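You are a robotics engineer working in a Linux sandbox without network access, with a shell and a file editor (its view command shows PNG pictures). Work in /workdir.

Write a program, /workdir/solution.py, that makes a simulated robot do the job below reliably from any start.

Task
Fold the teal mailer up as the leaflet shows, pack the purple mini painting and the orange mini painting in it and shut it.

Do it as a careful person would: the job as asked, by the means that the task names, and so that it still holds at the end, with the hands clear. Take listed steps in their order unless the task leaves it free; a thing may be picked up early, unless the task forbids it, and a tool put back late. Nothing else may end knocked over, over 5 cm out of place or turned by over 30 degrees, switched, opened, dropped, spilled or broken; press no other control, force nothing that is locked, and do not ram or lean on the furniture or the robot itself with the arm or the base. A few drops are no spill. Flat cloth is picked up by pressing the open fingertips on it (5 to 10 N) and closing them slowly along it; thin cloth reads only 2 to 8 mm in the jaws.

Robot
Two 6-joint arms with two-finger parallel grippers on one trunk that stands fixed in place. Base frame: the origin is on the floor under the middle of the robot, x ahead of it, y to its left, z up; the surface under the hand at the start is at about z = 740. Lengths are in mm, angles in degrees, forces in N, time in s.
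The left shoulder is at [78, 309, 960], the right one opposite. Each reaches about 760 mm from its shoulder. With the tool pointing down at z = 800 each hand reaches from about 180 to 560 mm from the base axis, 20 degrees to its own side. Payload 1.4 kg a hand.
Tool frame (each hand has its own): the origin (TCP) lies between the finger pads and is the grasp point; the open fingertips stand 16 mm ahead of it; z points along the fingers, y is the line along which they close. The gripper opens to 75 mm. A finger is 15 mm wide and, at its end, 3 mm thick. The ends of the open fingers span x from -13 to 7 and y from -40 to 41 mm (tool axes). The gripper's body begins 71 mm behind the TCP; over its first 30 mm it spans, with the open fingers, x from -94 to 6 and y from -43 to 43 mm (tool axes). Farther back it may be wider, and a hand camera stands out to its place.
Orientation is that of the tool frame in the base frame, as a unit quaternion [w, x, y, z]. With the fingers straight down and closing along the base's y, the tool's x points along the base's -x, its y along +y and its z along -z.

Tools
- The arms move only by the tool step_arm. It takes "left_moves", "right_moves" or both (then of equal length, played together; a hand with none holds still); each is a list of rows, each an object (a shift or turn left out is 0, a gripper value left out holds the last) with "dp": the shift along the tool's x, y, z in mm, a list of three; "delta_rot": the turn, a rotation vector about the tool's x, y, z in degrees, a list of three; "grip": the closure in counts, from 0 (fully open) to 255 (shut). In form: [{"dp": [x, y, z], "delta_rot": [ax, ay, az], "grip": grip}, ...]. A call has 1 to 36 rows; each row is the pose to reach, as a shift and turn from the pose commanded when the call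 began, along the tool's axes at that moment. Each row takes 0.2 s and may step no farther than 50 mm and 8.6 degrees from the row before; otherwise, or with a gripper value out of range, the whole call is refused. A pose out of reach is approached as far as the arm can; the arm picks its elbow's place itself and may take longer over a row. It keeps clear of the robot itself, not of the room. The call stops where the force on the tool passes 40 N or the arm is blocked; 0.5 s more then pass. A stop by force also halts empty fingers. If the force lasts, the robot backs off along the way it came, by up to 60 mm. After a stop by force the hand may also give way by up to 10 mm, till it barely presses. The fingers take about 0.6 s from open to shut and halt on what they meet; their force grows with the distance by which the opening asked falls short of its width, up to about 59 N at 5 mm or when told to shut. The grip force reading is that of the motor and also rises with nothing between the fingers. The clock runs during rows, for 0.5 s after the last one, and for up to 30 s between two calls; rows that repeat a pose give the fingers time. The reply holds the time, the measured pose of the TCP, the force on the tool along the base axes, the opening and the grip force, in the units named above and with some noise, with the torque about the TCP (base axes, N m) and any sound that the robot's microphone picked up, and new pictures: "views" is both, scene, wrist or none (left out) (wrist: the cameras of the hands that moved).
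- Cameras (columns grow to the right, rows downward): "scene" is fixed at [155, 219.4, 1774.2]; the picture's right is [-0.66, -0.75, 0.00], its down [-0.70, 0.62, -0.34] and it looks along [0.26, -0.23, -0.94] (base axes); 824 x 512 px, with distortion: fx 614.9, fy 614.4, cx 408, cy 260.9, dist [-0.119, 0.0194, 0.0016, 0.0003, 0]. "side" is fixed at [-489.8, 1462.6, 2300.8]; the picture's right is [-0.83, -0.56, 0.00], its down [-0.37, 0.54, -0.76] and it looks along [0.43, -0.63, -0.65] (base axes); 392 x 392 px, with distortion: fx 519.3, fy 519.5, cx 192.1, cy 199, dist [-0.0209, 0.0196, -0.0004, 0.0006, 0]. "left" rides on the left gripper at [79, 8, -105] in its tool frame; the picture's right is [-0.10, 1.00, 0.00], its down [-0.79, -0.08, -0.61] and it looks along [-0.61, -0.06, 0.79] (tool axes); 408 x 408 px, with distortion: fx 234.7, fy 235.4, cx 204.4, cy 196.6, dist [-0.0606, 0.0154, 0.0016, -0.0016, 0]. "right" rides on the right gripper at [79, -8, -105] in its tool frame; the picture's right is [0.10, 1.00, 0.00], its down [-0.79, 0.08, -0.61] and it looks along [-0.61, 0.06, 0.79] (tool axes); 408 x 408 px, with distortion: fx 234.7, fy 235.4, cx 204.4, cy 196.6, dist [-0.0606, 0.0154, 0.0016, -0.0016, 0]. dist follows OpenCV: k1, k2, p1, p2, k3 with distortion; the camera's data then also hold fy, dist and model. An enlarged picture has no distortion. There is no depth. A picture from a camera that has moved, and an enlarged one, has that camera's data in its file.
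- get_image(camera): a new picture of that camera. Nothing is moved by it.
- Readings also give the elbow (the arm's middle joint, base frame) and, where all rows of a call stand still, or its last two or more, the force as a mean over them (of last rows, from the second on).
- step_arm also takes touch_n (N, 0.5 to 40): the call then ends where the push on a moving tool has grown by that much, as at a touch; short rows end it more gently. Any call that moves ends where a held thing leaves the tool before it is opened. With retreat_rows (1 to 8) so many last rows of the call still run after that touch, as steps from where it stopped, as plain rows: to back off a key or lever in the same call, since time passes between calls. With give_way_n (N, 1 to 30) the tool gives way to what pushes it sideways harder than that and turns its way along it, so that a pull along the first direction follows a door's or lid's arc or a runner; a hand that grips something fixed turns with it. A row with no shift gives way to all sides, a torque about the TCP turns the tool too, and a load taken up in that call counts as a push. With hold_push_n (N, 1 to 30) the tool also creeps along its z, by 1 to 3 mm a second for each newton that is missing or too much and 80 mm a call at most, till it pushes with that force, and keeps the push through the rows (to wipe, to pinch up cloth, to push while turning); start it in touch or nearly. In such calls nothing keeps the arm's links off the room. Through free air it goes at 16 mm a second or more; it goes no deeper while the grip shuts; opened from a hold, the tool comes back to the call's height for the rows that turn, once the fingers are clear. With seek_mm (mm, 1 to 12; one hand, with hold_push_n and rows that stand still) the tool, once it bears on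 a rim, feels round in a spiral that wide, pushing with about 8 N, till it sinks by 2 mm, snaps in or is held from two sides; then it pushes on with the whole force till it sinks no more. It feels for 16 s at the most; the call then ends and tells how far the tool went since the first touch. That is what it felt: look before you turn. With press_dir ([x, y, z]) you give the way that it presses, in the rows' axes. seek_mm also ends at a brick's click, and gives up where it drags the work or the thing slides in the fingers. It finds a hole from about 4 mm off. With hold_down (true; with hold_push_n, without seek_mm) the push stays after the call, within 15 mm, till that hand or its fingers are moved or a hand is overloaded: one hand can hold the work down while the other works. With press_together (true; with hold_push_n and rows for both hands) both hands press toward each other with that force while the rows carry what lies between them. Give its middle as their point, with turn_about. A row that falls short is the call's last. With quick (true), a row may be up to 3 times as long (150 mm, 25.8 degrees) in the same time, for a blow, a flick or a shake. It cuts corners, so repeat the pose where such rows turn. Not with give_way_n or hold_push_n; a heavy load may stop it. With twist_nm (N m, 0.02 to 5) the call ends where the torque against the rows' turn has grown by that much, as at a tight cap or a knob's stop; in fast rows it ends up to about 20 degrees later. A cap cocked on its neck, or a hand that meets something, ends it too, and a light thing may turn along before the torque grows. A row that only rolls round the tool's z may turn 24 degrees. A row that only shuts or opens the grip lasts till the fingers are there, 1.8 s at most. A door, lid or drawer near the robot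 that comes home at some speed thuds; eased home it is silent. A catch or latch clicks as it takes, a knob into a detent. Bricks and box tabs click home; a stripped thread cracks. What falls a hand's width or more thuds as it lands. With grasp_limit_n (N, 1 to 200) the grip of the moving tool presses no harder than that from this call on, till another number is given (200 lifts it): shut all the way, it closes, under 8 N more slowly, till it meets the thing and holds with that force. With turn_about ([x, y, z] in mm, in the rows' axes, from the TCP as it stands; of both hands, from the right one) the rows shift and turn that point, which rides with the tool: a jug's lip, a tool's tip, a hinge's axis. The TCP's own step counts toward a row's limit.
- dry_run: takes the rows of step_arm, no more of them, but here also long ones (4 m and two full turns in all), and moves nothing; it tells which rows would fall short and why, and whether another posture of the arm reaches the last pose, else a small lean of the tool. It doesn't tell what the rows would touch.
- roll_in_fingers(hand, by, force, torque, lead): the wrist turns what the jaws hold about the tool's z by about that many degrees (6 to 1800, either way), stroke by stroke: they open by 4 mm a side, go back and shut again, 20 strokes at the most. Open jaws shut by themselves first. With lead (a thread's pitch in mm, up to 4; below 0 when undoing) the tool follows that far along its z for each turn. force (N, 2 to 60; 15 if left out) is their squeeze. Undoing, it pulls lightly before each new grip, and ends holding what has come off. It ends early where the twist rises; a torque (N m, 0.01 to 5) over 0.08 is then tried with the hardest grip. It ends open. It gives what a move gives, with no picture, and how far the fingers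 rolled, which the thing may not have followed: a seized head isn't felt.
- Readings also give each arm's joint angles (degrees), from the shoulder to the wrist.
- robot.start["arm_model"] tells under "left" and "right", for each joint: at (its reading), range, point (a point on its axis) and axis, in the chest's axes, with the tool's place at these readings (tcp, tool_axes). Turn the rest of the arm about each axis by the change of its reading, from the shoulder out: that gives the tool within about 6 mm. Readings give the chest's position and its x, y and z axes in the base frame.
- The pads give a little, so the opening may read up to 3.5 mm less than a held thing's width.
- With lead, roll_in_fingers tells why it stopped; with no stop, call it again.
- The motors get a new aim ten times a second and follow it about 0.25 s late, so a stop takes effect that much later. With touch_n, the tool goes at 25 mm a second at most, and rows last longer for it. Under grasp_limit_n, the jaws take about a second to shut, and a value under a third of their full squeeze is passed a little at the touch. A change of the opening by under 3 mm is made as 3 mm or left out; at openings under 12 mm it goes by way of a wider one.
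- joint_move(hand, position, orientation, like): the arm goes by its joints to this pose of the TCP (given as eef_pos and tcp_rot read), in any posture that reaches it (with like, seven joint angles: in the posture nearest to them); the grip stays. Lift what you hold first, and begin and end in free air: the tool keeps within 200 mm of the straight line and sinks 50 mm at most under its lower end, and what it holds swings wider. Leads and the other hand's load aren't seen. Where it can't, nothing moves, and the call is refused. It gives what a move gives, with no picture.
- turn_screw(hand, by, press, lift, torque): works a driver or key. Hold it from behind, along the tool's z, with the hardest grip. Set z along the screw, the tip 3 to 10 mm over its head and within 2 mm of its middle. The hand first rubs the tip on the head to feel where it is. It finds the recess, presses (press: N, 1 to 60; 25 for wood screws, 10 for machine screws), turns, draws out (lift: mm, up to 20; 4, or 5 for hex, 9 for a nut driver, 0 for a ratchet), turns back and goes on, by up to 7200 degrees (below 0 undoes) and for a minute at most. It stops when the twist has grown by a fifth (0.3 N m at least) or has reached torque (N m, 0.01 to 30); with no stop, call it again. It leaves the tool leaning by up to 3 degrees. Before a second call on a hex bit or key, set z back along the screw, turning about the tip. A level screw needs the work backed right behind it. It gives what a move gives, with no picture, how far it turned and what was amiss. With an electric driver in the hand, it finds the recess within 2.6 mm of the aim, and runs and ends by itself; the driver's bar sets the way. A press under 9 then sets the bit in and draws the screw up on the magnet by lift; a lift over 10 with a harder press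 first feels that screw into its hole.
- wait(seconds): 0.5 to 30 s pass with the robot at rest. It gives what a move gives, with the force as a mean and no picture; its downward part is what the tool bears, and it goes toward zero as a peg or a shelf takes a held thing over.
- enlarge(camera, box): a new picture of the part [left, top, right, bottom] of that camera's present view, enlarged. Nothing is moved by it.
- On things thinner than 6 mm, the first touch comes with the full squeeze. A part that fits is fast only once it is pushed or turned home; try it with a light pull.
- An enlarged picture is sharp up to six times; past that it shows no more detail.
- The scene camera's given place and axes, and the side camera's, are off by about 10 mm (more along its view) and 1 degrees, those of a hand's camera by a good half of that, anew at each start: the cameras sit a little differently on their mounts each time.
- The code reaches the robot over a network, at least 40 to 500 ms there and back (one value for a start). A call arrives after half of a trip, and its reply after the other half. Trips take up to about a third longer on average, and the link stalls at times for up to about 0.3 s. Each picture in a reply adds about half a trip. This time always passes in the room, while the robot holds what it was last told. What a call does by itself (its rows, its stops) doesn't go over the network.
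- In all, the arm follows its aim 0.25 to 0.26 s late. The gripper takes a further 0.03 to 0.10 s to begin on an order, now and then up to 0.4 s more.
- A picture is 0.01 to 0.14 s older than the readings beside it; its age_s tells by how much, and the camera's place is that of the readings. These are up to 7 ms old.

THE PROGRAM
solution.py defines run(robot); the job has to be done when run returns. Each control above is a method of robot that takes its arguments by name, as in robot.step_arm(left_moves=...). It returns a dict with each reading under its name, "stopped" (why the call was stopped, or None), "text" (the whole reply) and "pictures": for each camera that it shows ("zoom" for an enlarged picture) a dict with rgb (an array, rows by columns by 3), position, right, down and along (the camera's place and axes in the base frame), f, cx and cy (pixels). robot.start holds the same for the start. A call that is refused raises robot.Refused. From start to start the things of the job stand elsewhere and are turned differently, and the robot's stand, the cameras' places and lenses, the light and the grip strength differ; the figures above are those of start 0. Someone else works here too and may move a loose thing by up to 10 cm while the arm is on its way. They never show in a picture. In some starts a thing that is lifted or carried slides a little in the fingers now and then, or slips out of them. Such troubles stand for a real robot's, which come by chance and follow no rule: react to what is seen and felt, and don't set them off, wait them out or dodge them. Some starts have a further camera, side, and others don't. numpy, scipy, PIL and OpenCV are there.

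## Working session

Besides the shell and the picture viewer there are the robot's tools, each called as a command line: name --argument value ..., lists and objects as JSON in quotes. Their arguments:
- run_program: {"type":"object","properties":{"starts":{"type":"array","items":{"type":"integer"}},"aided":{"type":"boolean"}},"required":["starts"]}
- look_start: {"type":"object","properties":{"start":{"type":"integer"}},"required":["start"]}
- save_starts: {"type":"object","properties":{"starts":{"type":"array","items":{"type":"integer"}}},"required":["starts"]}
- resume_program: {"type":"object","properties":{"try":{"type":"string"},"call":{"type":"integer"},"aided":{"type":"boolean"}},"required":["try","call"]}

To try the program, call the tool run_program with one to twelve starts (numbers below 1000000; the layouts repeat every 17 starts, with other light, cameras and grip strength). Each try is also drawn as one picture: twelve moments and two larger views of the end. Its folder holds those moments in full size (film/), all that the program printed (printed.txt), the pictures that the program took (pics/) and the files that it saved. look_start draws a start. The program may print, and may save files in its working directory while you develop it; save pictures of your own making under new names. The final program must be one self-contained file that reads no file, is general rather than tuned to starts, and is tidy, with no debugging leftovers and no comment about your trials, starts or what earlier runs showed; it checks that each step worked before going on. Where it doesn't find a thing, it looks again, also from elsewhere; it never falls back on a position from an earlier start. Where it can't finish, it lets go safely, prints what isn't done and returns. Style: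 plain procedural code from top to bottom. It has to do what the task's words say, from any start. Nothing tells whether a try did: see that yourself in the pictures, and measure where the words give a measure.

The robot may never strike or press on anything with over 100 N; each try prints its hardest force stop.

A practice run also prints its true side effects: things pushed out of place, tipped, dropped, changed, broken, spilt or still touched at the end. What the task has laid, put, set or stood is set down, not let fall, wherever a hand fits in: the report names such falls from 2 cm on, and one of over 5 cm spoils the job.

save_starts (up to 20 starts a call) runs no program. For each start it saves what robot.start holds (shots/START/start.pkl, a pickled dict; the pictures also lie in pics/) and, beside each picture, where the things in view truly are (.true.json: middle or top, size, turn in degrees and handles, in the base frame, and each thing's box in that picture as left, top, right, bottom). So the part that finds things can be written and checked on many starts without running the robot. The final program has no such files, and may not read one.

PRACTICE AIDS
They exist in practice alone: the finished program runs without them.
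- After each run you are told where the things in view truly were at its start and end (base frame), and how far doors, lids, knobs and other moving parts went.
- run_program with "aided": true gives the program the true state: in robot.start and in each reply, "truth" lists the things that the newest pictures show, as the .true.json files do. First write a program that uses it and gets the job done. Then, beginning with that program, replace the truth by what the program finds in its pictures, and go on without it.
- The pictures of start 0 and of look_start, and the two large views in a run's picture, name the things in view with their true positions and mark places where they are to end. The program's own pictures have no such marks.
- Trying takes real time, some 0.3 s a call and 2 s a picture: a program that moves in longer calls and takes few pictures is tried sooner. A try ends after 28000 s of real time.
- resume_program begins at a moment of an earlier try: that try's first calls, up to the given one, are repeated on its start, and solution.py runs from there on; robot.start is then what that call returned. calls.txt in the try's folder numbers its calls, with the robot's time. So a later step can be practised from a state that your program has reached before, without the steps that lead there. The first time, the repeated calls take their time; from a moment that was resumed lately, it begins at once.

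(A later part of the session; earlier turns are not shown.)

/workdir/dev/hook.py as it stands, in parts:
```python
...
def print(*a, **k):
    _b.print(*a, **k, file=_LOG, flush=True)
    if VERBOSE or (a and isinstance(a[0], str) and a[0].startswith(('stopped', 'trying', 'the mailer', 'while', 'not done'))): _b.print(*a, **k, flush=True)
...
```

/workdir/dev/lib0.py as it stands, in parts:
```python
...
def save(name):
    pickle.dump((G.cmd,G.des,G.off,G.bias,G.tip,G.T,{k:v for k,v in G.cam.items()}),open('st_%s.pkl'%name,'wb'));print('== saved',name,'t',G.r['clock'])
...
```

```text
truly, at the end (base frame, mm): teal mailer middle [374.0, 19.0, 741.0], turned -88.0 degrees; purple mini painting middle [372.0, 17.0, 752.0], turned 92.0 degrees; teal mailer inside top [378.0, 19.0, 743.0], turned -88.0 degrees; orange mini painting middle [373.0, 20.0, 770.0], turned 91.0 degrees; teal mailer right wall top middle [377.0, -66.0, 805.0], turned to 87.8 degrees (shut 90.0, open 0.0); teal mailer right front ear middle [345.0, -67.0, 772.0], turned to 89.5 degrees (shut 90.0, open 0.0); teal mailer right outer wall middle [377.0, -69.0, 773.0], turned to 89.6 degrees (shut 90.0, open 0.0); teal mailer right inner wall middle [376.0, -62.0, 774.0], turned to 91.5 degrees (shut 90.0, open 0.0); teal mailer right lid wing middle [377.0, -54.0, 779.0], turned to 100.0 degrees (shut 90.0, open 0.0); teal mailer left wall top middle [372.0, 104.0, 804.0], turned to 92.9 degrees (shut 90.0, open 0.0); teal mailer right back ear middle [407.0, -65.0, 771.0], turned to 89.5 degrees (shut 90.0, open 0.0); teal mailer left front ear middle [340.0, 103.0, 772.0], turned to 89.5 degrees (shut 90.0, open 0.0); teal mailer left outer wall middle [372.0, 108.0, 773.0], turned to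 89.6 degrees (shut 90.0, open 0.0); teal mailer left inner wall middle [372.0, 101.0, 773.0], turned to 86.5 degrees (shut 90.0, open 0.0); teal mailer left lid wing middle [373.0, 95.0, 779.0], turned to 92.1 degrees (shut 90.0, open 0.0); teal mailer left back ear middle [403.0, 105.0, 771.0], turned to 89.5 degrees (shut 90.0, open 0.0)
truly, parts that move: teal mailer right inner wall turns from 90 (shut) to 0 (open) degrees: 0 at the start, 0 to 110.5 on the way, 91.5 at the end; teal mailer right wall top turns from 90 (shut) to 0 (open) degrees: 0 at the start, 0 to 95.9 on the way, 87.8 at the end; teal mailer right front ear turns from 90 (shut) to 0 (open) degrees: -0 at the start, -9.8 to 155.6 on the way, 89.5 at the end; teal mailer right outer wall turns from 90 (shut) to 0 (open) degrees: -0 at the start, -8.3 to 92.1 on the way, 89.6 at the end; teal mailer front wall turns from 90 (shut) to 0 (open) degrees: 0 at the start, 0 to 139.6 on the way, 89.3 at the end; teal mailer left front ear turns from 90 (shut) to 0 (open) degrees: -0 at the start, -9.8 to 159.2 on the way, 89.5 at the end; teal mailer right back ear turns from 90 (shut) to 0 (open) degrees: 0 at the start, 0 to 147.4 on the way, 89.5 at the end; teal mailer left outer wall turns from 90 (shut) to 0 (open) degrees: -0 at the start, -0.1 to 90.4 on the way, 89.6 at the end
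trying again, as a move was cut short: stopped in row 15 (left hand): the force on the tool passed its limit at 40 N (the readings are from after the stop); the commanded pose is now the measured one
the mailer is folded, packed and shut

start 135: the program ran to its end; ended at 1684 s after 822 calls; force stops 0; side effects: none; picture: runs/115_start135/film.png
truly, at the start (base frame, mm): teal mailer middle [494.0, 83.0, 741.0], turned 12.0 degrees; purple mini painting middle [361.0, -220.0, 749.0], turned 56.0 degrees; teal mailer inside top [493.0, 86.0, 743.0], turned 12.0 degrees; orange mini painting middle [617.0, -93.0, 749.0], turned 36.0 degrees; teal mailer tuck flap middle [440.0, 334.0, 741.0], turned to -0.0 degrees (shut 90.0, open 0.0); teal mailer left inner wall middle [309.0, 43.0, 741.0], turned to 0.0 degrees (shut 90.0, open 0.0); teal mailer left front ear middle [405.0, -25.0, 741.0], turned to -0.0 degrees (shut 90.0, open 0.0); teal mailer left wall top middle [343.0, 50.0, 741.0], turned to 0.0 degrees (shut 90.0, open 0.0); teal mailer left outer wall middle [377.0, 57.0, 741.0], turned to -0.0 degrees (shut 90.0, open 0.0); teal mailer left lid wing middle [359.0, 232.0, 741.0], turned to 0.0 degrees (shut 90.0, open 0.0); teal mailer lid middle [457.0, 253.0, 741.0], turned to -0.0 degrees (shut 90.0, open 0.0); teal mailer left back ear middle [368.0, 144.0, 741.0], turned to 0.0 degrees (shut 90.0, open 0.0); teal mailer front wall middle [513.0, -3.0, 741.0], turned to 0.0 degrees (shut 90.0, open 0.0); teal mailer right lid wing middle [555.0, 275.0, 741.0], turned to 0.0 degrees (shut 90.0, open 0.0); teal mailer back wall middle [476.0, 169.0, 741.0], turned to -0.0 degrees (shut 90.0, open 0.0)
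truly, at the end (base frame, mm): teal mailer middle [357.0, 30.0, 741.0], turned -89.0 degrees; purple mini painting middle [352.0, 26.0, 752.0], turned 91.0 degrees; teal mailer inside top [361.0, 30.0, 743.0], turned -89.0 degrees; orange mini painting middle [351.0, 25.0, 770.0], turned 91.0 degrees; teal mailer right wall top middle [359.0, -55.0, 805.0], turned to 84.9 degrees (shut 90.0, open 0.0); teal mailer right front ear middle [327.0, -56.0, 772.0], turned to 89.5 degrees (shut 90.0, open 0.0); teal mailer right outer wall middle [359.0, -59.0, 773.0], turned to 89.6 degrees (shut 90.0, open 0.0); teal mailer right inner wall middle [359.0, -52.0, 774.0], turned to 94.4 degrees (shut 90.0, open 0.0); teal mailer right lid wing middle [360.0, -45.0, 779.0], turned to 95.4 degrees (shut 90.0, open 0.0); teal mailer left wall top middle [356.0, 115.0, 804.0], turned to 93.0 degrees (shut 90.0, open 0.0); teal mailer right back ear middle [390.0, -55.0, 771.0], turned to 89.5 degrees (shut 90.0, open 0.0); teal mailer left front ear middle [324.0, 114.0, 772.0], turned to 89.5 degrees (shut 90.0, open 0.0); teal mailer left outer wall middle [356.0, 118.0, 773.0], turned to 89.6 degrees (shut 90.0, open 0.0); teal mailer left lid wing middle [357.0, 107.0, 779.0], turned to 89.0 degrees (shut 90.0, open 0.0); teal mailer left inner wall middle [356.0, 111.0, 773.0], turned to 86.4 degrees (shut 90.0, open 0.0); teal mailer left back ear middle [387.0, 116.0, 771.0], turned to 89.5 degrees (shut 90.0, open 0.0)
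truly, parts that move: teal mailer tuck flap turns from 90 (shut) to 0 (open) degrees: -0 at the start, -0 to 122.5 on the way, 88.2 at the end; teal mailer left inner wall turns from 90 (shut) to 0 (open) degrees: 0 at the start, 0 to 105.4 on the way, 86.4 at the end; teal mailer left front ear turns from 90 (shut) to 0 (open) degrees: -0 at the start, -9.8 to 165.2 on the way, 89.5 at the end; teal mailer left wall top turns from 90 (shut) to 0 (open) degrees: 0 at the start, -0.1 to 99.2 on the way, 93 at the end; teal mailer left outer wall turns from 90 (shut) to 0 (open) degrees: -0 at the start, -0.1 to 90.5 on the way, 89.6 at the end; teal mailer left lid wing turns from 90 (shut) to 0 (open) degrees: 0 at the start, -0.2 to 151.5 on the way, 89 at the end; teal mailer lid turns from 90 (shut) to 0 (open) degrees: -0 at the start, -3.7 to 91.4 on the way, 91.4 at the end; teal mailer left back ear turns from 90 (shut) to 0 (open) degrees: 0 at the start, -4.8 to 157.9 on the way, 89.5 at the end
the mailer is folded, packed and shut

start 136: the program ran to its end; ended at 1548 s after 727 calls; force stops 0; side effects: none; picture: runs/115_start136/film.png
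truly, at the start (base frame, mm): teal mailer middle [412.0, 61.0, 741.0], turned -79.0 degrees; purple mini painting middle [296.0, -256.0, 749.0], turned 50.0 degrees; teal mailer inside top [416.0, 62.0, 743.0], turned -79.0 degrees; orange mini painting middle [457.0, -276.0, 749.0], turned -26.0 degrees; teal mailer right inner wall middle [448.0, -125.0, 741.0], turned to 0.0 degrees (shut 90.0, open 0.0); teal mailer right front ear middle [348.0, -64.0, 741.0], turned to -0.0 degrees (shut 90.0, open 0.0); teal mailer right wall top middle [442.0, -91.0, 741.0], turned to 0.0 degrees (shut 90.0, open 0.0); teal mailer right outer wall middle [435.0, -57.0, 741.0], turned to -0.0 degrees (shut 90.0, open 0.0); teal mailer left inner wall middle [376.0, 246.0, 741.0], turned to 0.0 degrees (shut 90.0, open 0.0); teal mailer front wall middle [326.0, 44.0, 741.0], turned to 0.0 degrees (shut 90.0, open 0.0); teal mailer right back ear middle [518.0, -30.0, 741.0], turned to 0.0 degrees (shut 90.0, open 0.0); teal mailer left wall top middle [382.0, 213.0, 741.0], turned to 0.0 degrees (shut 90.0, open 0.0); teal mailer left outer wall middle [389.0, 179.0, 741.0], turned to -0.0 degrees (shut 90.0, open 0.0); teal mailer left front ear middle [306.0, 152.0, 741.0], turned to -0.0 degrees (shut 90.0, open 0.0); teal mailer back wall middle [498.0, 78.0, 741.0], turned to -0.0 degrees (shut 90.0, open 0.0); teal mailer right lid wing middle [603.0, -4.0, 741.0], turned to 0.0 degrees (shut 90.0, open 0.0)
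truly, at the end (base frame, mm): teal mailer middle [365.0, 22.0, 741.0], turned -89.0 degrees; purple mini painting middle [363.0, 20.0, 752.0], turned 90.0 degrees; teal mailer inside top [369.0, 22.0, 743.0], turned -89.0 degrees; orange mini painting middle [361.0, 21.0, 770.0], turned 92.0 degrees; teal mailer right wall top middle [366.0, -63.0, 804.0], turned to 92.6 degrees (shut 90.0, open 0.0); teal mailer right front ear middle [334.0, -64.0, 772.0], turned to 89.5 degrees (shut 90.0, open 0.0); teal mailer right outer wall middle [366.0, -67.0, 773.0], turned to 89.6 degrees (shut 90.0, open 0.0); teal mailer right inner wall middle [366.0, -60.0, 773.0], turned to 86.7 degrees (shut 90.0, open 0.0); teal mailer right lid wing middle [367.0, -53.0, 779.0], turned to 95.5 degrees (shut 90.0, open 0.0); teal mailer left wall top middle [364.0, 107.0, 804.0], turned to 91.7 degrees (shut 90.0, open 0.0); teal mailer right back ear middle [397.0, -63.0, 771.0], turned to 89.5 degrees (shut 90.0, open 0.0); teal mailer left front ear middle [332.0, 106.0, 772.0], turned to 89.5 degrees (shut 90.0, open 0.0); teal mailer left outer wall middle [364.0, 110.0, 773.0], turned to 89.6 degrees (shut 90.0, open 0.0); teal mailer left inner wall middle [364.0, 103.0, 773.0], turned to 87.7 degrees (shut 90.0, open 0.0); teal mailer left lid wing middle [365.0, 98.0, 779.0], turned to 92.2 degrees (shut 90.0, open 0.0); teal mailer left back ear middle [395.0, 107.0, 771.0], turned to 89.5 degrees (shut 90.0, open 0.0)
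truly, parts that move: teal mailer right inner wall turns from 90 (shut) to 0 (open) degrees: 0 at the start, 0 to 108.3 on the way, 86.7 at the end; teal mailer right front ear turns from 90 (shut) to 0 (open) degrees: -0 at the start, -8.2 to 158 on the way, 89.5 at the end; teal mailer right wall top turns from 90 (shut) to 0 (open) degrees: 0 at the start, -0.1 to 97.8 on the way, 92.6 at the end; teal mailer right outer wall turns from 90 (shut) to 0 (open) degrees: -0 at the start, -5.6 to 91.4 on the way, 89.6 at the end; teal mailer left inner wall turns from 90 (shut) to 0 (open) degrees: 0 at the start, 0 to 114.4 on the way, 87.7 at the end; teal mailer front wall turns from 90 (shut) to 0 (open) degrees: 0 at the start, 0 to 138.9 on the way, 89.3 at the end; teal mailer right back ear turns from 90 (shut) to 0 (open) degrees: 0 at the start, -6.4 to 147.9 on the way, 89.5 at the end; teal mailer left wall top turns from 90 (shut) to 0 (open) degrees: 0 at the start, 0 to 99.1 on the way, 91.7 at the end
the mailer is folded, packed and shut

start 137: the program ran to its end; ended at 1493 s after 827 calls; force stops 0; side effects: none; picture: runs/115_start137/film.png
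truly, at the start (base frame, mm): teal mailer middle [335.0, 201.0, 741.0], turned -132.0 degrees; purple mini painting middle [255.0, -224.0, 749.0], turned 115.0 degrees; teal mailer inside top [338.0, 198.0, 743.0], turned -132.0 degrees; orange mini painting middle [385.0, -144.0, 749.0], turned 16.0 degrees; teal mailer right outer wall middle [254.0, 112.0, 741.0], turned to -0.0 degrees (shut 90.0, open 0.0); teal mailer right lid wing middle [396.0, 9.0, 741.0], turned to 0.0 degrees (shut 90.0, open 0.0); teal mailer right back ear middle [325.0, 61.0, 741.0], turned to 0.0 degrees (shut 90.0, open 0.0); teal mailer right wall top middle [230.0, 86.0, 741.0], turned to 0.0 degrees (shut 90.0, open 0.0); teal mailer back wall middle [400.0, 141.0, 741.0], turned to -0.0 degrees (shut 90.0, open 0.0); teal mailer right front ear middle [197.0, 178.0, 741.0], turned to -0.0 degrees (shut 90.0, open 0.0); teal mailer right inner wall middle [207.0, 61.0, 741.0], turned to 0.0 degrees (shut 90.0, open 0.0); teal mailer front wall middle [270.0, 260.0, 741.0], turned to 0.0 degrees (shut 90.0, open 0.0); teal mailer lid middle [464.0, 83.0, 741.0], turned to -0.0 degrees (shut 90.0, open 0.0); teal mailer left outer wall middle [416.0, 289.0, 741.0], turned to -0.0 degrees (shut 90.0, open 0.0); teal mailer left back ear middle [473.0, 223.0, 741.0], turned to 0.0 degrees (shut 90.0, open 0.0); teal mailer left front ear middle [345.0, 340.0, 741.0], turned to -0.0 degrees (shut 90.0, open 0.0)
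truly, at the end (base frame, mm): teal mailer middle [360.0, 27.0, 741.0], turned -90.0 degrees; purple mini painting middle [361.0, 26.0, 752.0], turned -90.0 degrees; teal mailer inside top [364.0, 27.0, 743.0], turned -90.0 degrees; orange mini painting middle [358.0, 27.0, 770.0], turned 91.0 degrees; teal mailer right wall top middle [360.0, -59.0, 805.0], turned to 89.4 degrees (shut 90.0, open 0.0); teal mailer right front ear middle [329.0, -59.0, 772.0], turned to 89.5 degrees (shut 90.0, open 0.0); teal mailer right outer wall middle [361.0, -62.0, 773.0], turned to 89.6 degrees (shut 90.0, open 0.0); teal mailer right inner wall middle [360.0, -55.0, 774.0], turned to 89.9 degrees (shut 90.0, open 0.0); teal mailer left wall top middle [359.0, 112.0, 804.0], turned to 92.8 degrees (shut 90.0, open 0.0); teal mailer right lid wing middle [361.0, -48.0, 779.0], turned to 94.8 degrees (shut 90.0, open 0.0); teal mailer right back ear middle [391.0, -58.0, 771.0], turned to 89.5 degrees (shut 90.0, open 0.0); teal mailer left front ear middle [327.0, 111.0, 772.0], turned to 89.5 degrees (shut 90.0, open 0.0); teal mailer left outer wall middle [359.0, 115.0, 773.0], turned to 89.6 degrees (shut 90.0, open 0.0); teal mailer left lid wing middle [360.0, 104.0, 779.0], turned to 89.7 degrees (shut 90.0, open 0.0); teal mailer left inner wall middle [359.0, 108.0, 773.0], turned to 86.5 degrees (shut 90.0, open 0.0); teal mailer left back ear middle [390.0, 112.0, 771.0], turned to 89.5 degrees (shut 90.0, open 0.0)
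truly, parts that move: teal mailer right outer wall turns from 90 (shut) to 0 (open) degrees: -0 at the start, -6.3 to 91.8 on the way, 89.6 at the end; teal mailer right lid wing turns from 90 (shut) to 0 (open) degrees: 0 at the start, -20.8 to 163.4 on the way, 94.8 at the end; teal mailer right back ear turns from 90 (shut) to 0 (open) degrees: 0 at the start, -3.8 to 148.7 on the way, 89.5 at the end; teal mailer right wall top turns from 90 (shut) to 0 (open) degrees: 0 at the start, 0 to 91.9 on the way, 89.4 at the end; teal mailer back wall turns from 90 (shut) to 0 (open) degrees: -0 at the start, -0.5 to 124.2 on the way, 91 at the end; teal mailer right front ear turns from 90 (shut) to 0 (open) degrees: -0 at the start, -7.8 to 153.6 on the way, 89.5 at the end; teal mailer right inner wall turns from 90 (shut) to 0 (open) degrees: 0 at the start, 0 to 105.6 on the way, 89.9 at the end; teal mailer front wall turns from 90 (shut) to 0 (open) degrees: 0 at the start, 0 to 138.7 on the way, 89.3 at the end
the mailer is folded, packed and shut

start 138: the program ran to its end; ended at 1486 s after 834 calls; force stops 0; side effects: none; picture: runs/115_start138/film.png
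truly, at the start (base frame, mm): teal mailer middle [400.0, 217.0, 741.0], turned -26.0 degrees; purple mini painting middle [334.0, -202.0, 749.0], turned -55.0 degrees; teal mailer inside top [402.0, 221.0, 743.0], turned -26.0 degrees; orange mini painting middle [577.0, -33.0, 749.0], turned 76.0 degrees; teal mailer front wall middle [362.0, 138.0, 741.0], turned to 0.0 degrees (shut 90.0, open 0.0); teal mailer left front ear middle [264.0, 187.0, 741.0], turned to -0.0 degrees (shut 90.0, open 0.0); teal mailer left outer wall middle [292.0, 269.0, 741.0], turned to -0.0 degrees (shut 90.0, open 0.0); teal mailer left wall top middle [261.0, 284.0, 741.0], turned to -0.0 degrees (shut 90.0, open 0.0); teal mailer back wall middle [439.0, 296.0, 741.0], turned to -0.0 degrees (shut 90.0, open 0.0); teal mailer left back ear middle [339.0, 343.0, 741.0], turned to 0.0 degrees (shut 90.0, open 0.0); teal mailer left inner wall middle [230.0, 299.0, 741.0], turned to -0.0 degrees (shut 90.0, open 0.0); teal mailer right front ear middle [462.0, 91.0, 741.0], turned to -0.0 degrees (shut 90.0, open 0.0); teal mailer right outer wall middle [509.0, 165.0, 741.0], turned to -0.0 degrees (shut 90.0, open 0.0); teal mailer right back ear middle [537.0, 247.0, 741.0], turned to 0.0 degrees (shut 90.0, open 0.0); teal mailer right wall top middle [540.0, 150.0, 741.0], turned to 0.0 degrees (shut 90.0, open 0.0); teal mailer lid middle [476.0, 374.0, 741.0], turned to -0.0 degrees (shut 90.0, open 0.0)
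truly, at the end (base frame, mm): teal mailer middle [360.0, 24.0, 741.0], turned -89.0 degrees; purple mini painting middle [360.0, 25.0, 752.0], turned 91.0 degrees; teal mailer inside top [364.0, 25.0, 743.0], turned -89.0 degrees; orange mini painting middle [360.0, 25.0, 770.0], turned 92.0 degrees; teal mailer right wall top middle [362.0, -61.0, 805.0], turned to 84.9 degrees (shut 90.0, open 0.0); teal mailer right front ear middle [330.0, -61.0, 772.0], turned to 89.5 degrees (shut 90.0, open 0.0); teal mailer right outer wall middle [362.0, -64.0, 773.0], turned to 89.6 degrees (shut 90.0, open 0.0); teal mailer right inner wall middle [362.0, -57.0, 774.0], turned to 94.5 degrees (shut 90.0, open 0.0); teal mailer right lid wing middle [363.0, -51.0, 779.0], turned to 94.6 degrees (shut 90.0, open 0.0); teal mailer left wall top middle [359.0, 110.0, 804.0], turned to 91.7 degrees (shut 90.0, open 0.0); teal mailer right back ear middle [393.0, -60.0, 771.0], turned to 89.5 degrees (shut 90.0, open 0.0); teal mailer left front ear middle [327.0, 109.0, 772.0], turned to 89.5 degrees (shut 90.0, open 0.0); teal mailer left outer wall middle [358.0, 113.0, 773.0], turned to 89.6 degrees (shut 90.0, open 0.0); teal mailer left lid wing middle [360.0, 102.0, 779.0], turned to 89.0 degrees (shut 90.0, open 0.0); teal mailer left inner wall middle [359.0, 106.0, 773.0], turned to 87.6 degrees (shut 90.0, open 0.0); teal mailer left back ear middle [389.0, 110.0, 771.0], turned to 89.5 degrees (shut 90.0, open 0.0)
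truly, parts that move: teal mailer front wall turns from 90 (shut) to 0 (open) degrees: 0 at the start, 0 to 139 on the way, 89.3 at the end; teal mailer left front ear turns from 90 (shut) to 0 (open) degrees: -0 at the start, -8.4 to 160.8 on the way, 89.5 at the end; teal mailer left outer wall turns from 90 (shut) to 0 (open) degrees: -0 at the start, -0.1 to 90.5 on the way, 89.6 at the end; teal mailer left wall top turns from 90 (shut) to 0 (open) degrees: -0 at the start, -0 to 99.5 on the way, 91.7 at the end; teal mailer back wall turns from 90 (shut) to 0 (open) degrees: -0 at the start, -0.1 to 125.3 on the way, 91.1 at the end; teal mailer left back ear turns from 90 (shut) to 0 (open) degrees: 0 at the start, -4.9 to 158.1 on the way, 89.5 at the end; teal mailer left inner wall turns from 90 (shut) to 0 (open) degrees: -0 at the start, -0 to 103.9 on the way, 87.6 at the end; teal mailer right front ear turns from 90 (shut) to 0 (open) degrees: -0 at the start, -8.4 to 152.4 on the way, 89.5 at the end
the mailer is folded, packed and shut

start 139: the program ran to its end; ended at 1394 s after 756 calls; force stops 0; side effects: none; picture: runs/115_start139/film.png
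truly, at the start (base frame, mm): teal mailer middle [306.0, 156.0, 741.0], turned -166.0 degrees; purple mini painting middle [208.0, -163.0, 749.0], turned -17.0 degrees; teal mailer inside top [307.0, 152.0, 743.0], turned -166.0 degrees; orange mini painting middle [463.0, -170.0, 749.0], turned 67.0 degrees; teal mailer tuck flap middle [370.0, -93.0, 741.0], turned to -0.0 degrees (shut 90.0, open 0.0); teal mailer front wall middle [284.0, 240.0, 741.0], turned to 0.0 degrees (shut 90.0, open 0.0); teal mailer left front ear middle [391.0, 267.0, 741.0], turned to -0.0 degrees (shut 90.0, open 0.0); teal mailer left outer wall middle [422.0, 185.0, 741.0], turned to -0.0 degrees (shut 90.0, open 0.0); teal mailer right lid wing middle [252.0, -39.0, 741.0], turned to 0.0 degrees (shut 90.0, open 0.0); teal mailer lid middle [349.0, -13.0, 741.0], turned to -0.0 degrees (shut 90.0, open 0.0); teal mailer left wall top middle [456.0, 194.0, 741.0], turned to 0.0 degrees (shut 90.0, open 0.0); teal mailer back wall middle [328.0, 70.0, 741.0], turned to -0.0 degrees (shut 90.0, open 0.0); teal mailer left back ear middle [434.0, 99.0, 741.0], turned to 0.0 degrees (shut 90.0, open 0.0); teal mailer left inner wall middle [489.0, 203.0, 741.0], turned to 0.0 degrees (shut 90.0, open 0.0); teal mailer right front ear middle [178.0, 212.0, 741.0], turned to -0.0 degrees (shut 90.0, open 0.0); teal mailer left lid wing middle [447.0, 11.0, 741.0], turned to 0.0 degrees (shut 90.0, open 0.0)
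truly, at the end (base frame, mm): teal mailer middle [376.0, 14.0, 741.0], turned -91.0 degrees; purple mini painting middle [376.0, 7.0, 752.0], turned 91.0 degrees; teal mailer inside top [380.0, 14.0, 743.0], turned -91.0 degrees; orange mini painting middle [369.0, 14.0, 770.0], turned 91.0 degrees; teal mailer right wall top middle [374.0, -72.0, 804.0], turned to 91.3 degrees (shut 90.0, open 0.0); teal mailer right front ear middle [343.0, -71.0, 772.0], turned to 89.5 degrees (shut 90.0, open 0.0); teal mailer right outer wall middle [374.0, -75.0, 773.0], turned to 89.6 degrees (shut 90.0, open 0.0); teal mailer left wall top middle [377.0, 99.0, 804.0], turned to 90.6 degrees (shut 90.0, open 0.0); teal mailer right inner wall middle [375.0, -68.0, 773.0], turned to 88.0 degrees (shut 90.0, open 0.0); teal mailer right lid wing middle [376.0, -61.0, 779.0], turned to 95.4 degrees (shut 90.0, open 0.0); teal mailer right back ear middle [405.0, -72.0, 771.0], turned to 89.5 degrees (shut 90.0, open 0.0); teal mailer left front ear middle [345.0, 99.0, 772.0], turned to 89.5 degrees (shut 90.0, open 0.0); teal mailer left outer wall middle [377.0, 102.0, 773.0], turned to 89.6 degrees (shut 90.0, open 0.0); teal mailer left lid wing middle [378.0, 90.0, 779.0], turned to 90.3 degrees (shut 90.0, open 0.0); teal mailer left inner wall middle [377.0, 95.0, 773.0], turned to 88.7 degrees (shut 90.0, open 0.0); teal mailer left back ear middle [408.0, 98.0, 771.0], turned to 89.5 degrees (shut 90.0, open 0.0)
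truly, parts that move: teal mailer tuck flap turns from 90 (shut) to 0 (open) degrees: -0 at the start, -0.1 to 119.1 on the way, 88.3 at the end; teal mailer front wall turns from 90 (shut) to 0 (open) degrees: 0 at the start, 0 to 139 on the way, 89.3 at the end; teal mailer left front ear turns from 90 (shut) to 0 (open) degrees: -0 at the start, -8.4 to 166.3 on the way, 89.5 at the end; teal mailer left outer wall turns from 90 (shut) to 0 (open) degrees: -0 at the start, -0.1 to 90.5 on the way, 89.6 at the end; teal mailer right lid wing turns from 90 (shut) to 0 (open) degrees: 0 at the start, -20.7 to 166.5 on the way, 95.4 at the end; teal mailer lid turns from 90 (shut) to 0 (open) degrees: -0 at the start, -3.4 to 91.3 on the way, 91.3 at the end; teal mailer left wall top turns from 90 (shut) to 0 (open) degrees: 0 at the start, 0 to 99.1 on the way, 90.6 at the end; teal mailer back wall turns from 90 (shut) to 0 (open) degrees: -0 at the start, -0.3 to 131.1 on the way, 91.1 at the end
the mailer is folded, packed and shut

start 140: the program ran to its end; ended at 1490 s after 818 calls; force stops 0; side effects: none; picture: runs/115_start140/film.png
truly, at the start (base frame, mm): teal mailer middle [316.0, 67.0, 741.0], turned -66.0 degrees; purple mini painting middle [338.0, -314.0, 749.0], turned -49.0 degrees; teal mailer inside top [320.0, 69.0, 743.0], turned -66.0 degrees; orange mini painting middle [482.0, -229.0, 749.0], turned 84.0 degrees; teal mailer back wall middle [397.0, 103.0, 741.0], turned to -0.0 degrees (shut 90.0, open 0.0); teal mailer left outer wall middle [268.0, 177.0, 741.0], turned to -0.0 degrees (shut 90.0, open 0.0); teal mailer left back ear middle [351.0, 203.0, 741.0], turned to 0.0 degrees (shut 90.0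, open 0.0); teal mailer front wall middle [236.0, 32.0, 741.0], turned to 0.0 degrees (shut 90.0, open 0.0); teal mailer left wall top middle [254.0, 209.0, 741.0], turned to 0.0 degrees (shut 90.0, open 0.0); teal mailer left front ear middle [193.0, 133.0, 741.0], turned to -0.0 degrees (shut 90.0, open 0.0); teal mailer right outer wall middle [364.0, -43.0, 741.0], turned to -0.0 degrees (shut 90.0, open 0.0); teal mailer right back ear middle [439.0, 1.0, 741.0], turned to 0.0 degrees (shut 90.0, open 0.0); teal mailer lid middle [476.0, 137.0, 741.0], turned to -0.0 degrees (shut 90.0, open 0.0); teal mailer left inner wall middle [240.0, 241.0, 741.0], turned to 0.0 degrees (shut 90.0, open 0.0); teal mailer left lid wing middle [436.0, 229.0, 741.0], turned to 0.0 degrees (shut 90.0, open 0.0); teal mailer right front ear middle [280.0, -68.0, 741.0], turned to -0.0 degrees (shut 90.0, open 0.0)
truly, at the end (base frame, mm): teal mailer middle [374.0, 27.0, 741.0], turned -88.0 degrees; purple mini painting middle [374.0, 24.0, 752.0], turned 94.0 degrees; teal mailer inside top [378.0, 28.0, 743.0], turned -88.0 degrees; orange mini painting middle [371.0, 25.0, 770.0], turned 92.0 degrees; teal mailer right wall top middle [377.0, -58.0, 805.0], turned to 86.5 degrees (shut 90.0, open 0.0); teal mailer right front ear middle [345.0, -59.0, 772.0], turned to 89.5 degrees (shut 90.0, open 0.0); teal mailer right outer wall middle [377.0, -61.0, 773.0], turned to 89.6 degrees (shut 90.0, open 0.0); teal mailer left wall top middle [371.0, 113.0, 805.0], turned to 90.2 degrees (shut 90.0, open 0.0); teal mailer right inner wall middle [377.0, -54.0, 774.0], turned to 92.8 degrees (shut 90.0, open 0.0); teal mailer right lid wing middle [378.0, -47.0, 779.0],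 turned to 95.5 degrees (shut 90.0, open 0.0); teal mailer right back ear middle [408.0, -57.0, 771.0], turned to 89.5 degrees (shut 90.0, open 0.0); teal mailer left front ear middle [339.0, 111.0, 772.0], turned to 89.5 degrees (shut 90.0, open 0.0); teal mailer left outer wall middle [371.0, 116.0, 773.0], turned to 89.6 degrees (shut 90.0, open 0.0); teal mailer left inner wall middle [371.0, 109.0, 774.0], turned to 89.1 degrees (shut 90.0, open 0.0); teal mailer left lid wing middle [372.0, 104.0, 779.0], turned to 90.5 degrees (shut 90.0, open 0.0); teal mailer left back ear middle [402.0, 114.0, 771.0], turned to 89.5 degrees (shut 90.0, open 0.0)
truly, parts that move: teal mailer back wall turns from 90 (shut) to 0 (open) degrees: -0 at the start, -0.2 to 124.5 on the way, 91 at the end; teal mailer left outer wall turns from 90 (shut) to 0 (open) degrees: -0 at the start, -0.1 to 90.4 on the way, 89.6 at the end; teal mailer left back ear turns from 90 (shut) to 0 (open) degrees: 0 at the start, -5.2 to 156.5 on the way, 89.5 at the end; teal mailer front wall turns from 90 (shut) to 0 (open) degrees: 0 at the start, 0 to 138.4 on the way, 89.3 at the end; teal mailer left wall top turns from 90 (shut) to 0 (open) degrees: 0 at the start, 0 to 98.9 on the way, 90.2 at the end; teal mailer left front ear turns from 90 (shut) to 0 (open) degrees: -0 at the start, -7.2 to 159.3 on the way, 89.5 at the end; teal mailer right outer wall turns from 90 (shut) to 0 (open) degrees: -0 at the start, -8.6 to 91.7 on the way, 89.6 at the end; teal mailer right back ear turns from 90 (shut) to 0 (open) degrees: 0 at the start, -5.2 to 148.4 on the way, 89.5 at the end
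the mailer is folded, packed and shut
```

```bash
cd /workdir; python3 - <<'EOF'
from PIL import Image, ImageDraw
import glob
fs = sorted(glob.glob('runs/115_start*/film.png'))
im = Image.open(fs[0]); print(im.size)
fs2 = [sorted(glob.glob(f[:-4] + '/*.png'))[-1] for f in fs]; print(fs2[0], Image.open(fs2[0]).size)
EOF
for d in runs/115_start132 runs/115_start134; do echo "== $d"; grep -B14 -A1 joint_move $d/calls.txt | tr '\n' ';' | cut -c1-700; echo; done
```

```text
(1280, 1000)
runs/115_start124/film/11_1504s.png (640, 400)
== runs/115_start132
275 558.7 s step_arm;276 559.6 s step_arm;277 560.6 s step_arm;278 561.5 s step_arm;279 565.7 s step_arm;280 569.4 s step_arm;281 570.4 s step_arm;282 572.0 s step_arm;283 573.9 s step_arm;284 574.8 s step_arm;285 576.2 s step_arm;286 577.9 s step_arm;287 582.3 s step_arm;288 583.6 s step_arm;289 584.6 s joint_move;290 585.6 s joint_move;291 591.6 s step_arm;

== runs/115_start134
449 935.2 s step_arm;450 936.6 s step_arm;451 941.4 s wait;452 945.7 s step_arm;453 946.9 s step_arm;454 951.1 s step_arm;455 952.1 s step_arm;456 953.7 s step_arm;457 955.6 s step_arm;458 956.6 s step_arm;459 958.2 s step_arm;460 960.2 s step_arm;461 962.6 s step_arm;462 966.9 s step_arm;463 967.9 s joint_move;464 968.8 s joint_move;465 972.5 s step_arm;
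```

View /workdir/runs/115_start134/film.png

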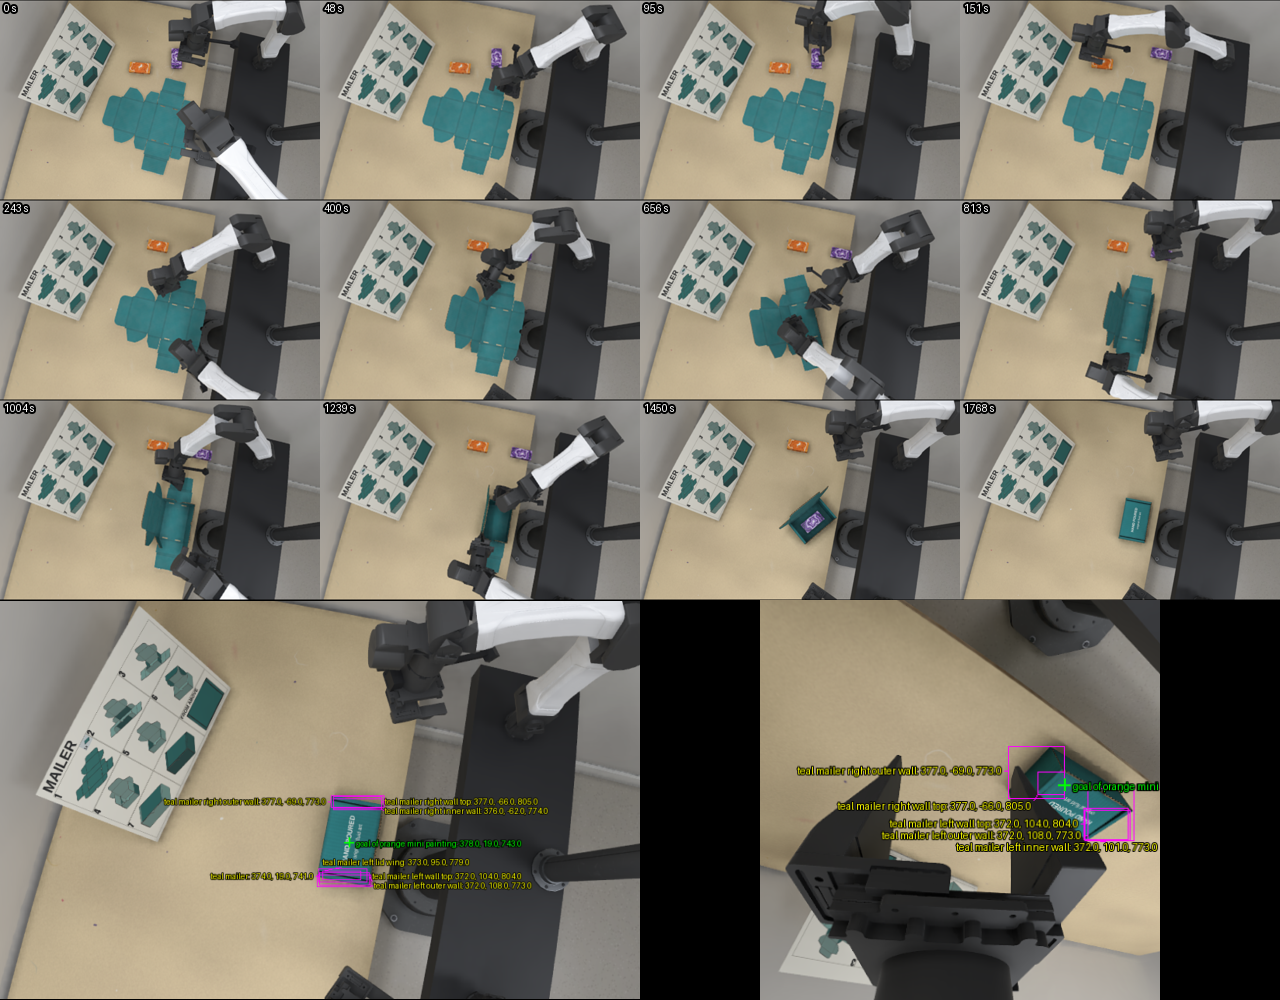

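```bash
cd /workdir; python3 - <<'EOF'
from PIL import Image, ImageDraw
import glob, numpy as np, cv2
out = Image.new('RGB', (4 * 300, 3 * 300))
for i, d in enumerate(sorted(glob.glob('runs/115_start*'))):
    im = Image.open(sorted(glob.glob(d + '/film/*.png'))[-1]).convert('RGB'); a = np.array(im).astype(int)
    m = ((a[..., 1] - a[..., 0] > 25) & (a[..., 2] - a[..., 0] > 25)).astype(np.uint8)
    n, lab, st, ce = cv2.connectedComponentsWithStats(cv2.morphologyEx(m, cv2.MORPH_CLOSE, np.ones((3, 3))))
    k = 1 + np.argmax(st[1:, 4]); x, y = ce[k]
    t = im.crop((int(x - 70), int(y - 70), int(x + 70), int(y + 70))).resize((300, 300), Image.LANCZOS); ImageDraw.Draw(t).text((4, 4), d[-3:], fill='red'); out.paste(t, (i % 4 * 300, i // 4 * 300))
out.save('/tmp/ends.png')
EOF
cat > solution.py <<'EOF'
def run(robot):
    print(robot.start["text"])
    robot.get_image(camera="right")
    robot.get_image(camera="left")
    robot.get_image(camera="scene")
EOF
```

```text
(no output)
```

View /tmp/ends.png

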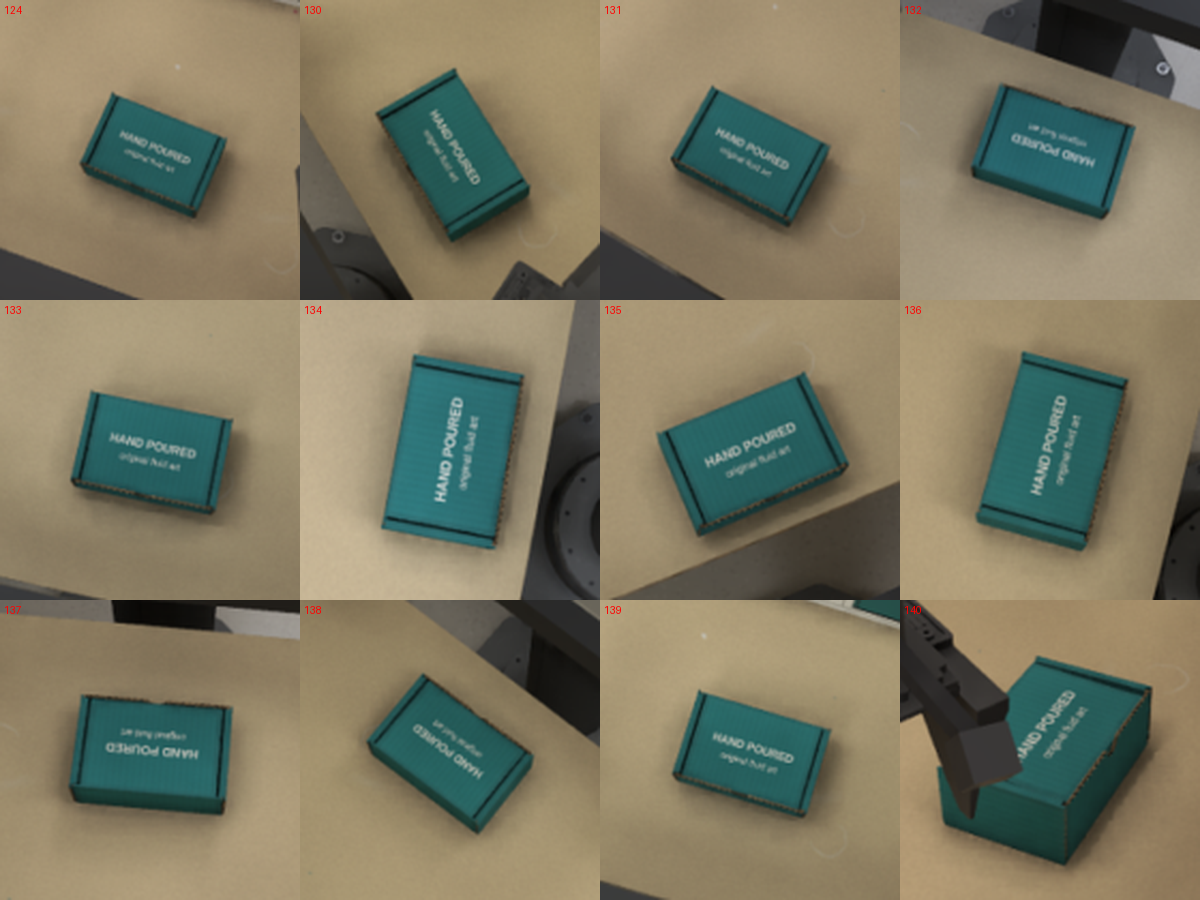

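resume_program --try "115_start132" --call 280

```text
start 132: the program ran to its end; ended at 571 s after 3 calls; force stops 1, the hardest at 40 N; side effects: none; picture: runs/116_start132/film.png
truly, at the start (base frame, mm): teal mailer middle [406.0, 162.0, 741.0], turned -101.0 degrees; purple mini painting middle [425.0, -284.0, 749.0], turned -94.0 degrees; teal mailer inside top [410.0, 161.0, 743.0], turned -101.0 degrees; orange mini painting middle [561.0, -176.0, 749.0], turned 108.0 degrees; teal mailer right front ear middle [300.0, 70.0, 741.0], turned to -0.0 degrees (shut 90.0, open 0.0); teal mailer front wall middle [320.0, 179.0, 741.0], turned to 0.0 degrees (shut 90.0, open 0.0); teal mailer right outer wall middle [383.0, 44.0, 741.0], turned to -0.0 degrees (shut 90.0, open 0.0); teal mailer right wall top middle [376.0, 10.0, 741.0], turned to 0.0 degrees (shut 90.0, open 0.0); teal mailer right inner wall middle [369.0, -24.0, 741.0], turned to 0.0 degrees (shut 90.0, open 0.0); teal mailer left front ear middle [342.0, 286.0, 741.0], turned to -0.0 degrees (shut 90.0, open 0.0); teal mailer right back ear middle [470.0, 37.0, 741.0], turned to 0.0 degrees (shut 90.0, open 0.0); teal mailer back wall middle [492.0, 145.0, 741.0], turned to -0.0 degrees (shut 90.0, open 0.0); teal mailer left outer wall middle [429.0, 279.0, 741.0], turned to -0.0 degrees (shut 90.0, open 0.0); teal mailer left wall top middle [436.0, 314.0, 741.0], turned to 0.0 degrees (shut 90.0, open 0.0); teal mailer left back ear middle [512.0, 253.0, 741.0], turned to 0.0 degrees (shut 90.0, open 0.0); teal mailer right lid wing middle [558.0, 29.0, 741.0], turned to 0.0 degrees (shut 90.0, open 0.0)
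truly, at the end (base frame, mm): teal mailer middle [398.0, 35.0, 741.0], turned -62.0 degrees; purple mini painting middle [294.0, -327.0, 749.0], turned 2.0 degrees; teal mailer inside top [401.0, 37.0, 743.0], turned -62.0 degrees; orange mini painting middle [514.0, -322.0, 749.0], turned 2.0 degrees; teal mailer right front ear middle [373.0, -102.0, 748.0], turned to 0.0 degrees (shut 90.0, open 0.0); teal mailer front wall middle [321.0, -5.0, 748.0], turned to 12.8 degrees (shut 90.0, open 0.0); teal mailer right outer wall middle [453.0, -71.0, 742.0], turned to 0.1 degrees (shut 90.0, open 0.0); teal mailer right wall top middle [469.0, -102.0, 742.0], turned to 0.1 degrees (shut 90.0, open 0.0); teal mailer right inner wall middle [485.0, -132.0, 742.0], turned to -0.0 degrees (shut 90.0, open 0.0); teal mailer right back ear middle [509.0, -28.0, 771.0], turned to 25.0 degrees (shut 90.0, open 0.0); teal mailer left front ear middle [271.0, 93.0, 748.0], turned to 0.3 degrees (shut 90.0, open 0.0); teal mailer back wall middle [467.0, 71.0, 765.0], turned to 47.4 degrees (shut 90.0, open 0.0); teal mailer left outer wall middle [342.0, 142.0, 742.0], turned to 0.0 degrees (shut 90.0, open 0.0); teal mailer left wall top middle [326.0, 173.0, 742.0], turned to 0.1 degrees (shut 90.0, open 0.0); teal mailer right lid wing middle [566.0, 10.0, 828.0], turned to -1.2 degrees (shut 90.0, open 0.0); teal mailer left back ear middle [415.0, 168.0, 764.0], turned to 0.1 degrees (shut 90.0, open 0.0)
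truly, parts that move: teal mailer right front ear turns from 90 (shut) to 0 (open) degrees: -0 at the start, -0 to -0 on the way, 0 at the end; teal mailer front wall turns from 90 (shut) to 0 (open) degrees: 0 at the start, 0 to 31 on the way, 12.8 at the end; teal mailer right outer wall turns from 90 (shut) to 0 (open) degrees: -0 at the start, -0.2 to 0.2 on the way, 0.1 at the end; teal mailer right wall top turns from 90 (shut) to 0 (open) degrees: 0 at the start, 0 to 0.2 on the way, 0.1 at the end; teal mailer right inner wall turns from 90 (shut) to 0 (open) degrees: 0 at the start, 0 to 0 on the way, -0 at the end; teal mailer left front ear turns from 90 (shut) to 0 (open) degrees: -0 at the start, -0 to 0.3 on the way, 0.3 at the end; teal mailer right back ear turns from 90 (shut) to 0 (open) degrees: 0 at the start, 0 to 47.3 on the way, 25 at the end; teal mailer back wall turns from 90 (shut) to 0 (open) degrees: -0 at the start, -0.2 to 95.8 on the way, 47.4 at the end
clock: 569.4
left_eef_pos: [272.3, 335.1, 978.5]
left_tcp_rot: [0.016, 0.187, 0.982, -0.016]
left_contact_force: [0.0, 0.4, -0.7]
left_mean force: [0.62, 0.22, -0.4]
left_ft_torque: [0.02, 0.01, -0.04]
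left_opening: 74.8
left_grip_force: 0.0
left_joint angles: [-5.8, -5.0, 0.0, 109.4, 74.4, 87.7, -27.2]
left_elbow: [56.9, 300.1, 1223.0]
right_eef_pos: [350.2, -65.3, 759.4]
right_tcp_rot: [-0.012, 0.857, -0.515, 0.007]
right_contact_force: [-0.2, -0.2, 0.2]
right_mean force: [1.56, 2.39, 17.92]
right_ft_torque: [-0.03, -0.06, -0.03]
right_opening: 57.8
right_grip_force: 0.0
right_joint angles: [45.6, 39.2, 0.0, 105.4, 33.9, 90.5, -72.4]
right_elbow: [191.0, -166.0, 1165.1]
right joints allow a turn about the tool's z of: [200.0, -40.0]
chest position: [-0.0, 0.1, 960.0]
chest axes: [[1.0, 0.0, 0.0], [0.0, 1.0, 0.0], [0.0, 0.0, 1.0]]
stops so far: 1, the hardest at 40 N
stopped in row 1 (right hand): the force on the tool passed its limit at 40 N (the readings are from after the stop); the commanded pose is now the measured one
```

resume_program --try "115_start134" --call 454

```text
start 134: the program ran to its end; ended at 952 s after 3 calls; force stops 1, the hardest at 40 N; side effects: none; picture: runs/117_start134/film.png
truly, at the start (base frame, mm): teal mailer middle [416.0, 43.0, 741.0], turned -92.0 degrees; purple mini painting middle [426.0, -284.0, 749.0], turned -79.0 degrees; teal mailer inside top [420.0, 43.0, 743.0], turned -92.0 degrees; orange mini painting middle [589.0, -198.0, 749.0], turned 7.0 degrees; teal mailer right inner wall middle [408.0, -146.0, 741.0], turned to 0.0 degrees (shut 90.0, open 0.0); teal mailer right wall top middle [409.0, -112.0, 741.0], turned to 0.0 degrees (shut 90.0, open 0.0); teal mailer right front ear middle [325.0, -63.0, 741.0], turned to -0.0 degrees (shut 90.0, open 0.0); teal mailer right outer wall middle [411.0, -77.0, 741.0], turned to -0.0 degrees (shut 90.0, open 0.0); teal mailer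 front wall middle [328.0, 47.0, 741.0], turned to 0.0 degrees (shut 90.0, open 0.0); teal mailer left front ear middle [334.0, 157.0, 741.0], turned to -0.0 degrees (shut 90.0, open 0.0); teal mailer right back ear middle [498.0, -70.0, 741.0], turned to 0.0 degrees (shut 90.0, open 0.0); teal mailer left outer wall middle [421.0, 163.0, 741.0], turned to -0.0 degrees (shut 90.0, open 0.0); teal mailer left wall top middle [422.0, 198.0, 741.0], turned to 0.0 degrees (shut 90.0, open 0.0); teal mailer left inner wall middle [424.0, 232.0, 741.0], turned to 0.0 degrees (shut 90.0, open 0.0); teal mailer back wall middle [504.0, 39.0, 741.0], turned to -0.0 degrees (shut 90.0, open 0.0); teal mailer right lid wing middle [586.0, -64.0, 741.0], turned to 0.0 degrees (shut 90.0, open 0.0)
truly, at the end (base frame, mm): teal mailer middle [366.0, 14.0, 742.0], turned -85.0 degrees; purple mini painting middle [310.0, -336.0, 749.0], turned 0.0 degrees; teal mailer inside top [370.0, 15.0, 743.0], turned -85.0 degrees; orange mini painting middle [528.0, -331.0, 749.0], turned 0.0 degrees; teal mailer right wall top middle [379.0, -140.0, 742.0], turned to 0.8 degrees (shut 90.0, open 0.0); teal mailer right outer wall middle [376.0, -105.0, 742.0], turned to -0.0 degrees (shut 90.0, open 0.0); teal mailer right inner wall middle [382.0, -174.0, 743.0], turned to 1.0 degrees (shut 90.0, open 0.0); teal mailer left front ear middle [291.0, 119.0, 770.0], turned to -0.4 degrees (shut 90.0, open 0.0); teal mailer right back ear middle [414.0, -69.0, 777.0], turned to 85.6 degrees (shut 90.0, open 0.0); teal mailer right front ear middle [330.0, -74.0, 778.0], turned to 90.3 degrees (shut 90.0, open 0.0); teal mailer left wall top middle [354.0, 169.0, 742.0], turned to 0.4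 degrees (shut 90.0, open 0.0); teal mailer left outer wall middle [357.0, 134.0, 742.0], turned to 0.5 degrees (shut 90.0, open 0.0); teal mailer left inner wall middle [351.0, 203.0, 743.0], turned to -0.0 degrees (shut 90.0, open 0.0); teal mailer left back ear middle [410.0, 124.0, 774.0], turned to 31.2 degrees (shut 90.0, open 0.0); teal mailer right lid wing middle [466.0, -78.0, 855.0], turned to -7.4 degrees (shut 90.0, open 0.0); teal mailer front wall middle [299.0, 9.0, 771.0], turned to 69.9 degrees (shut 90.0, open 0.0)
truly, parts that move: teal mailer right inner wall turns from 90 (shut) to 0 (open) degrees: 0 at the start, 0 to 1.3 on the way, 1 at the end; teal mailer right wall top turns from 90 (shut) to 0 (open) degrees: 0 at the start, 0 to 1.3 on the way, 0.8 at the end; teal mailer right front ear turns from 90 (shut) to 0 (open) degrees: -0 at the start, -9.8 to 155.6 on the way, 90.3 at the end; teal mailer right outer wall turns from 90 (shut) to 0 (open) degrees: -0 at the start, -8.3 to 2.2 on the way, -0 at the end; teal mailer front wall turns from 90 (shut) to 0 (open) degrees: 0 at the start, 0 to 139.6 on the way, 69.9 at the end; teal mailer left front ear turns from 90 (shut) to 0 (open) degrees: -0 at the start, -9.8 to 0.3 on the way, -0.4 at the end; teal mailer right back ear turns from 90 (shut) to 0 (open) degrees: 0 at the start, 0 to 147.4 on the way, 85.6 at the end; teal mailer left outer wall turns from 90 (shut) to 0 (open) degrees: -0 at the start, -0.1 to 2.3 on the way, 0.5 at the end
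clock: 951.1
left_eef_pos: [275.5, 151.2, 801.9]
left_tcp_rot: [0.128, -0.562, 0.782, -0.238]
left_contact_force: [-0.6, 0.2, 0.4]
left_ft_torque: [0.03, 0.05, -0.04]
left_opening: 0.0
left_grip_force: 0.1
left_joint angles: [24.5, -3.4, 0.0, 167.5, -15.4, 89.2, 96.1]
left_elbow: [63.9, 297.9, 1223.9]
right_eef_pos: [373.3, -133.5, 761.5]
right_tcp_rot: [0.016, -0.01, 0.96, 0.281]
right_contact_force: [0.6, 0.4, 1.0]
right_ft_torque: [0.1, 0.07, -0.03]
right_opening: 0.0
right_grip_force: 44.8
right_joint angles: [12.3, 38.4, 0.0, 114.4, 17.7, 58.6, 13.7]
right_elbow: [240.0, -261.1, 1166.9]
left joints allow a turn about the tool's z of: [40.0, -20.0]
chest position: [-0.1, -0.0, 960.0]
chest axes: [[1.0, 0.0, 0.0], [0.0, 1.0, 0.0], [0.0, 0.0, 1.0]]
stops so far: 1, the hardest at 40 N
stopped in row 15 (left hand): the force on the tool passed its limit at 40 N (the readings are from after the stop); the commanded pose is now the measured one
```

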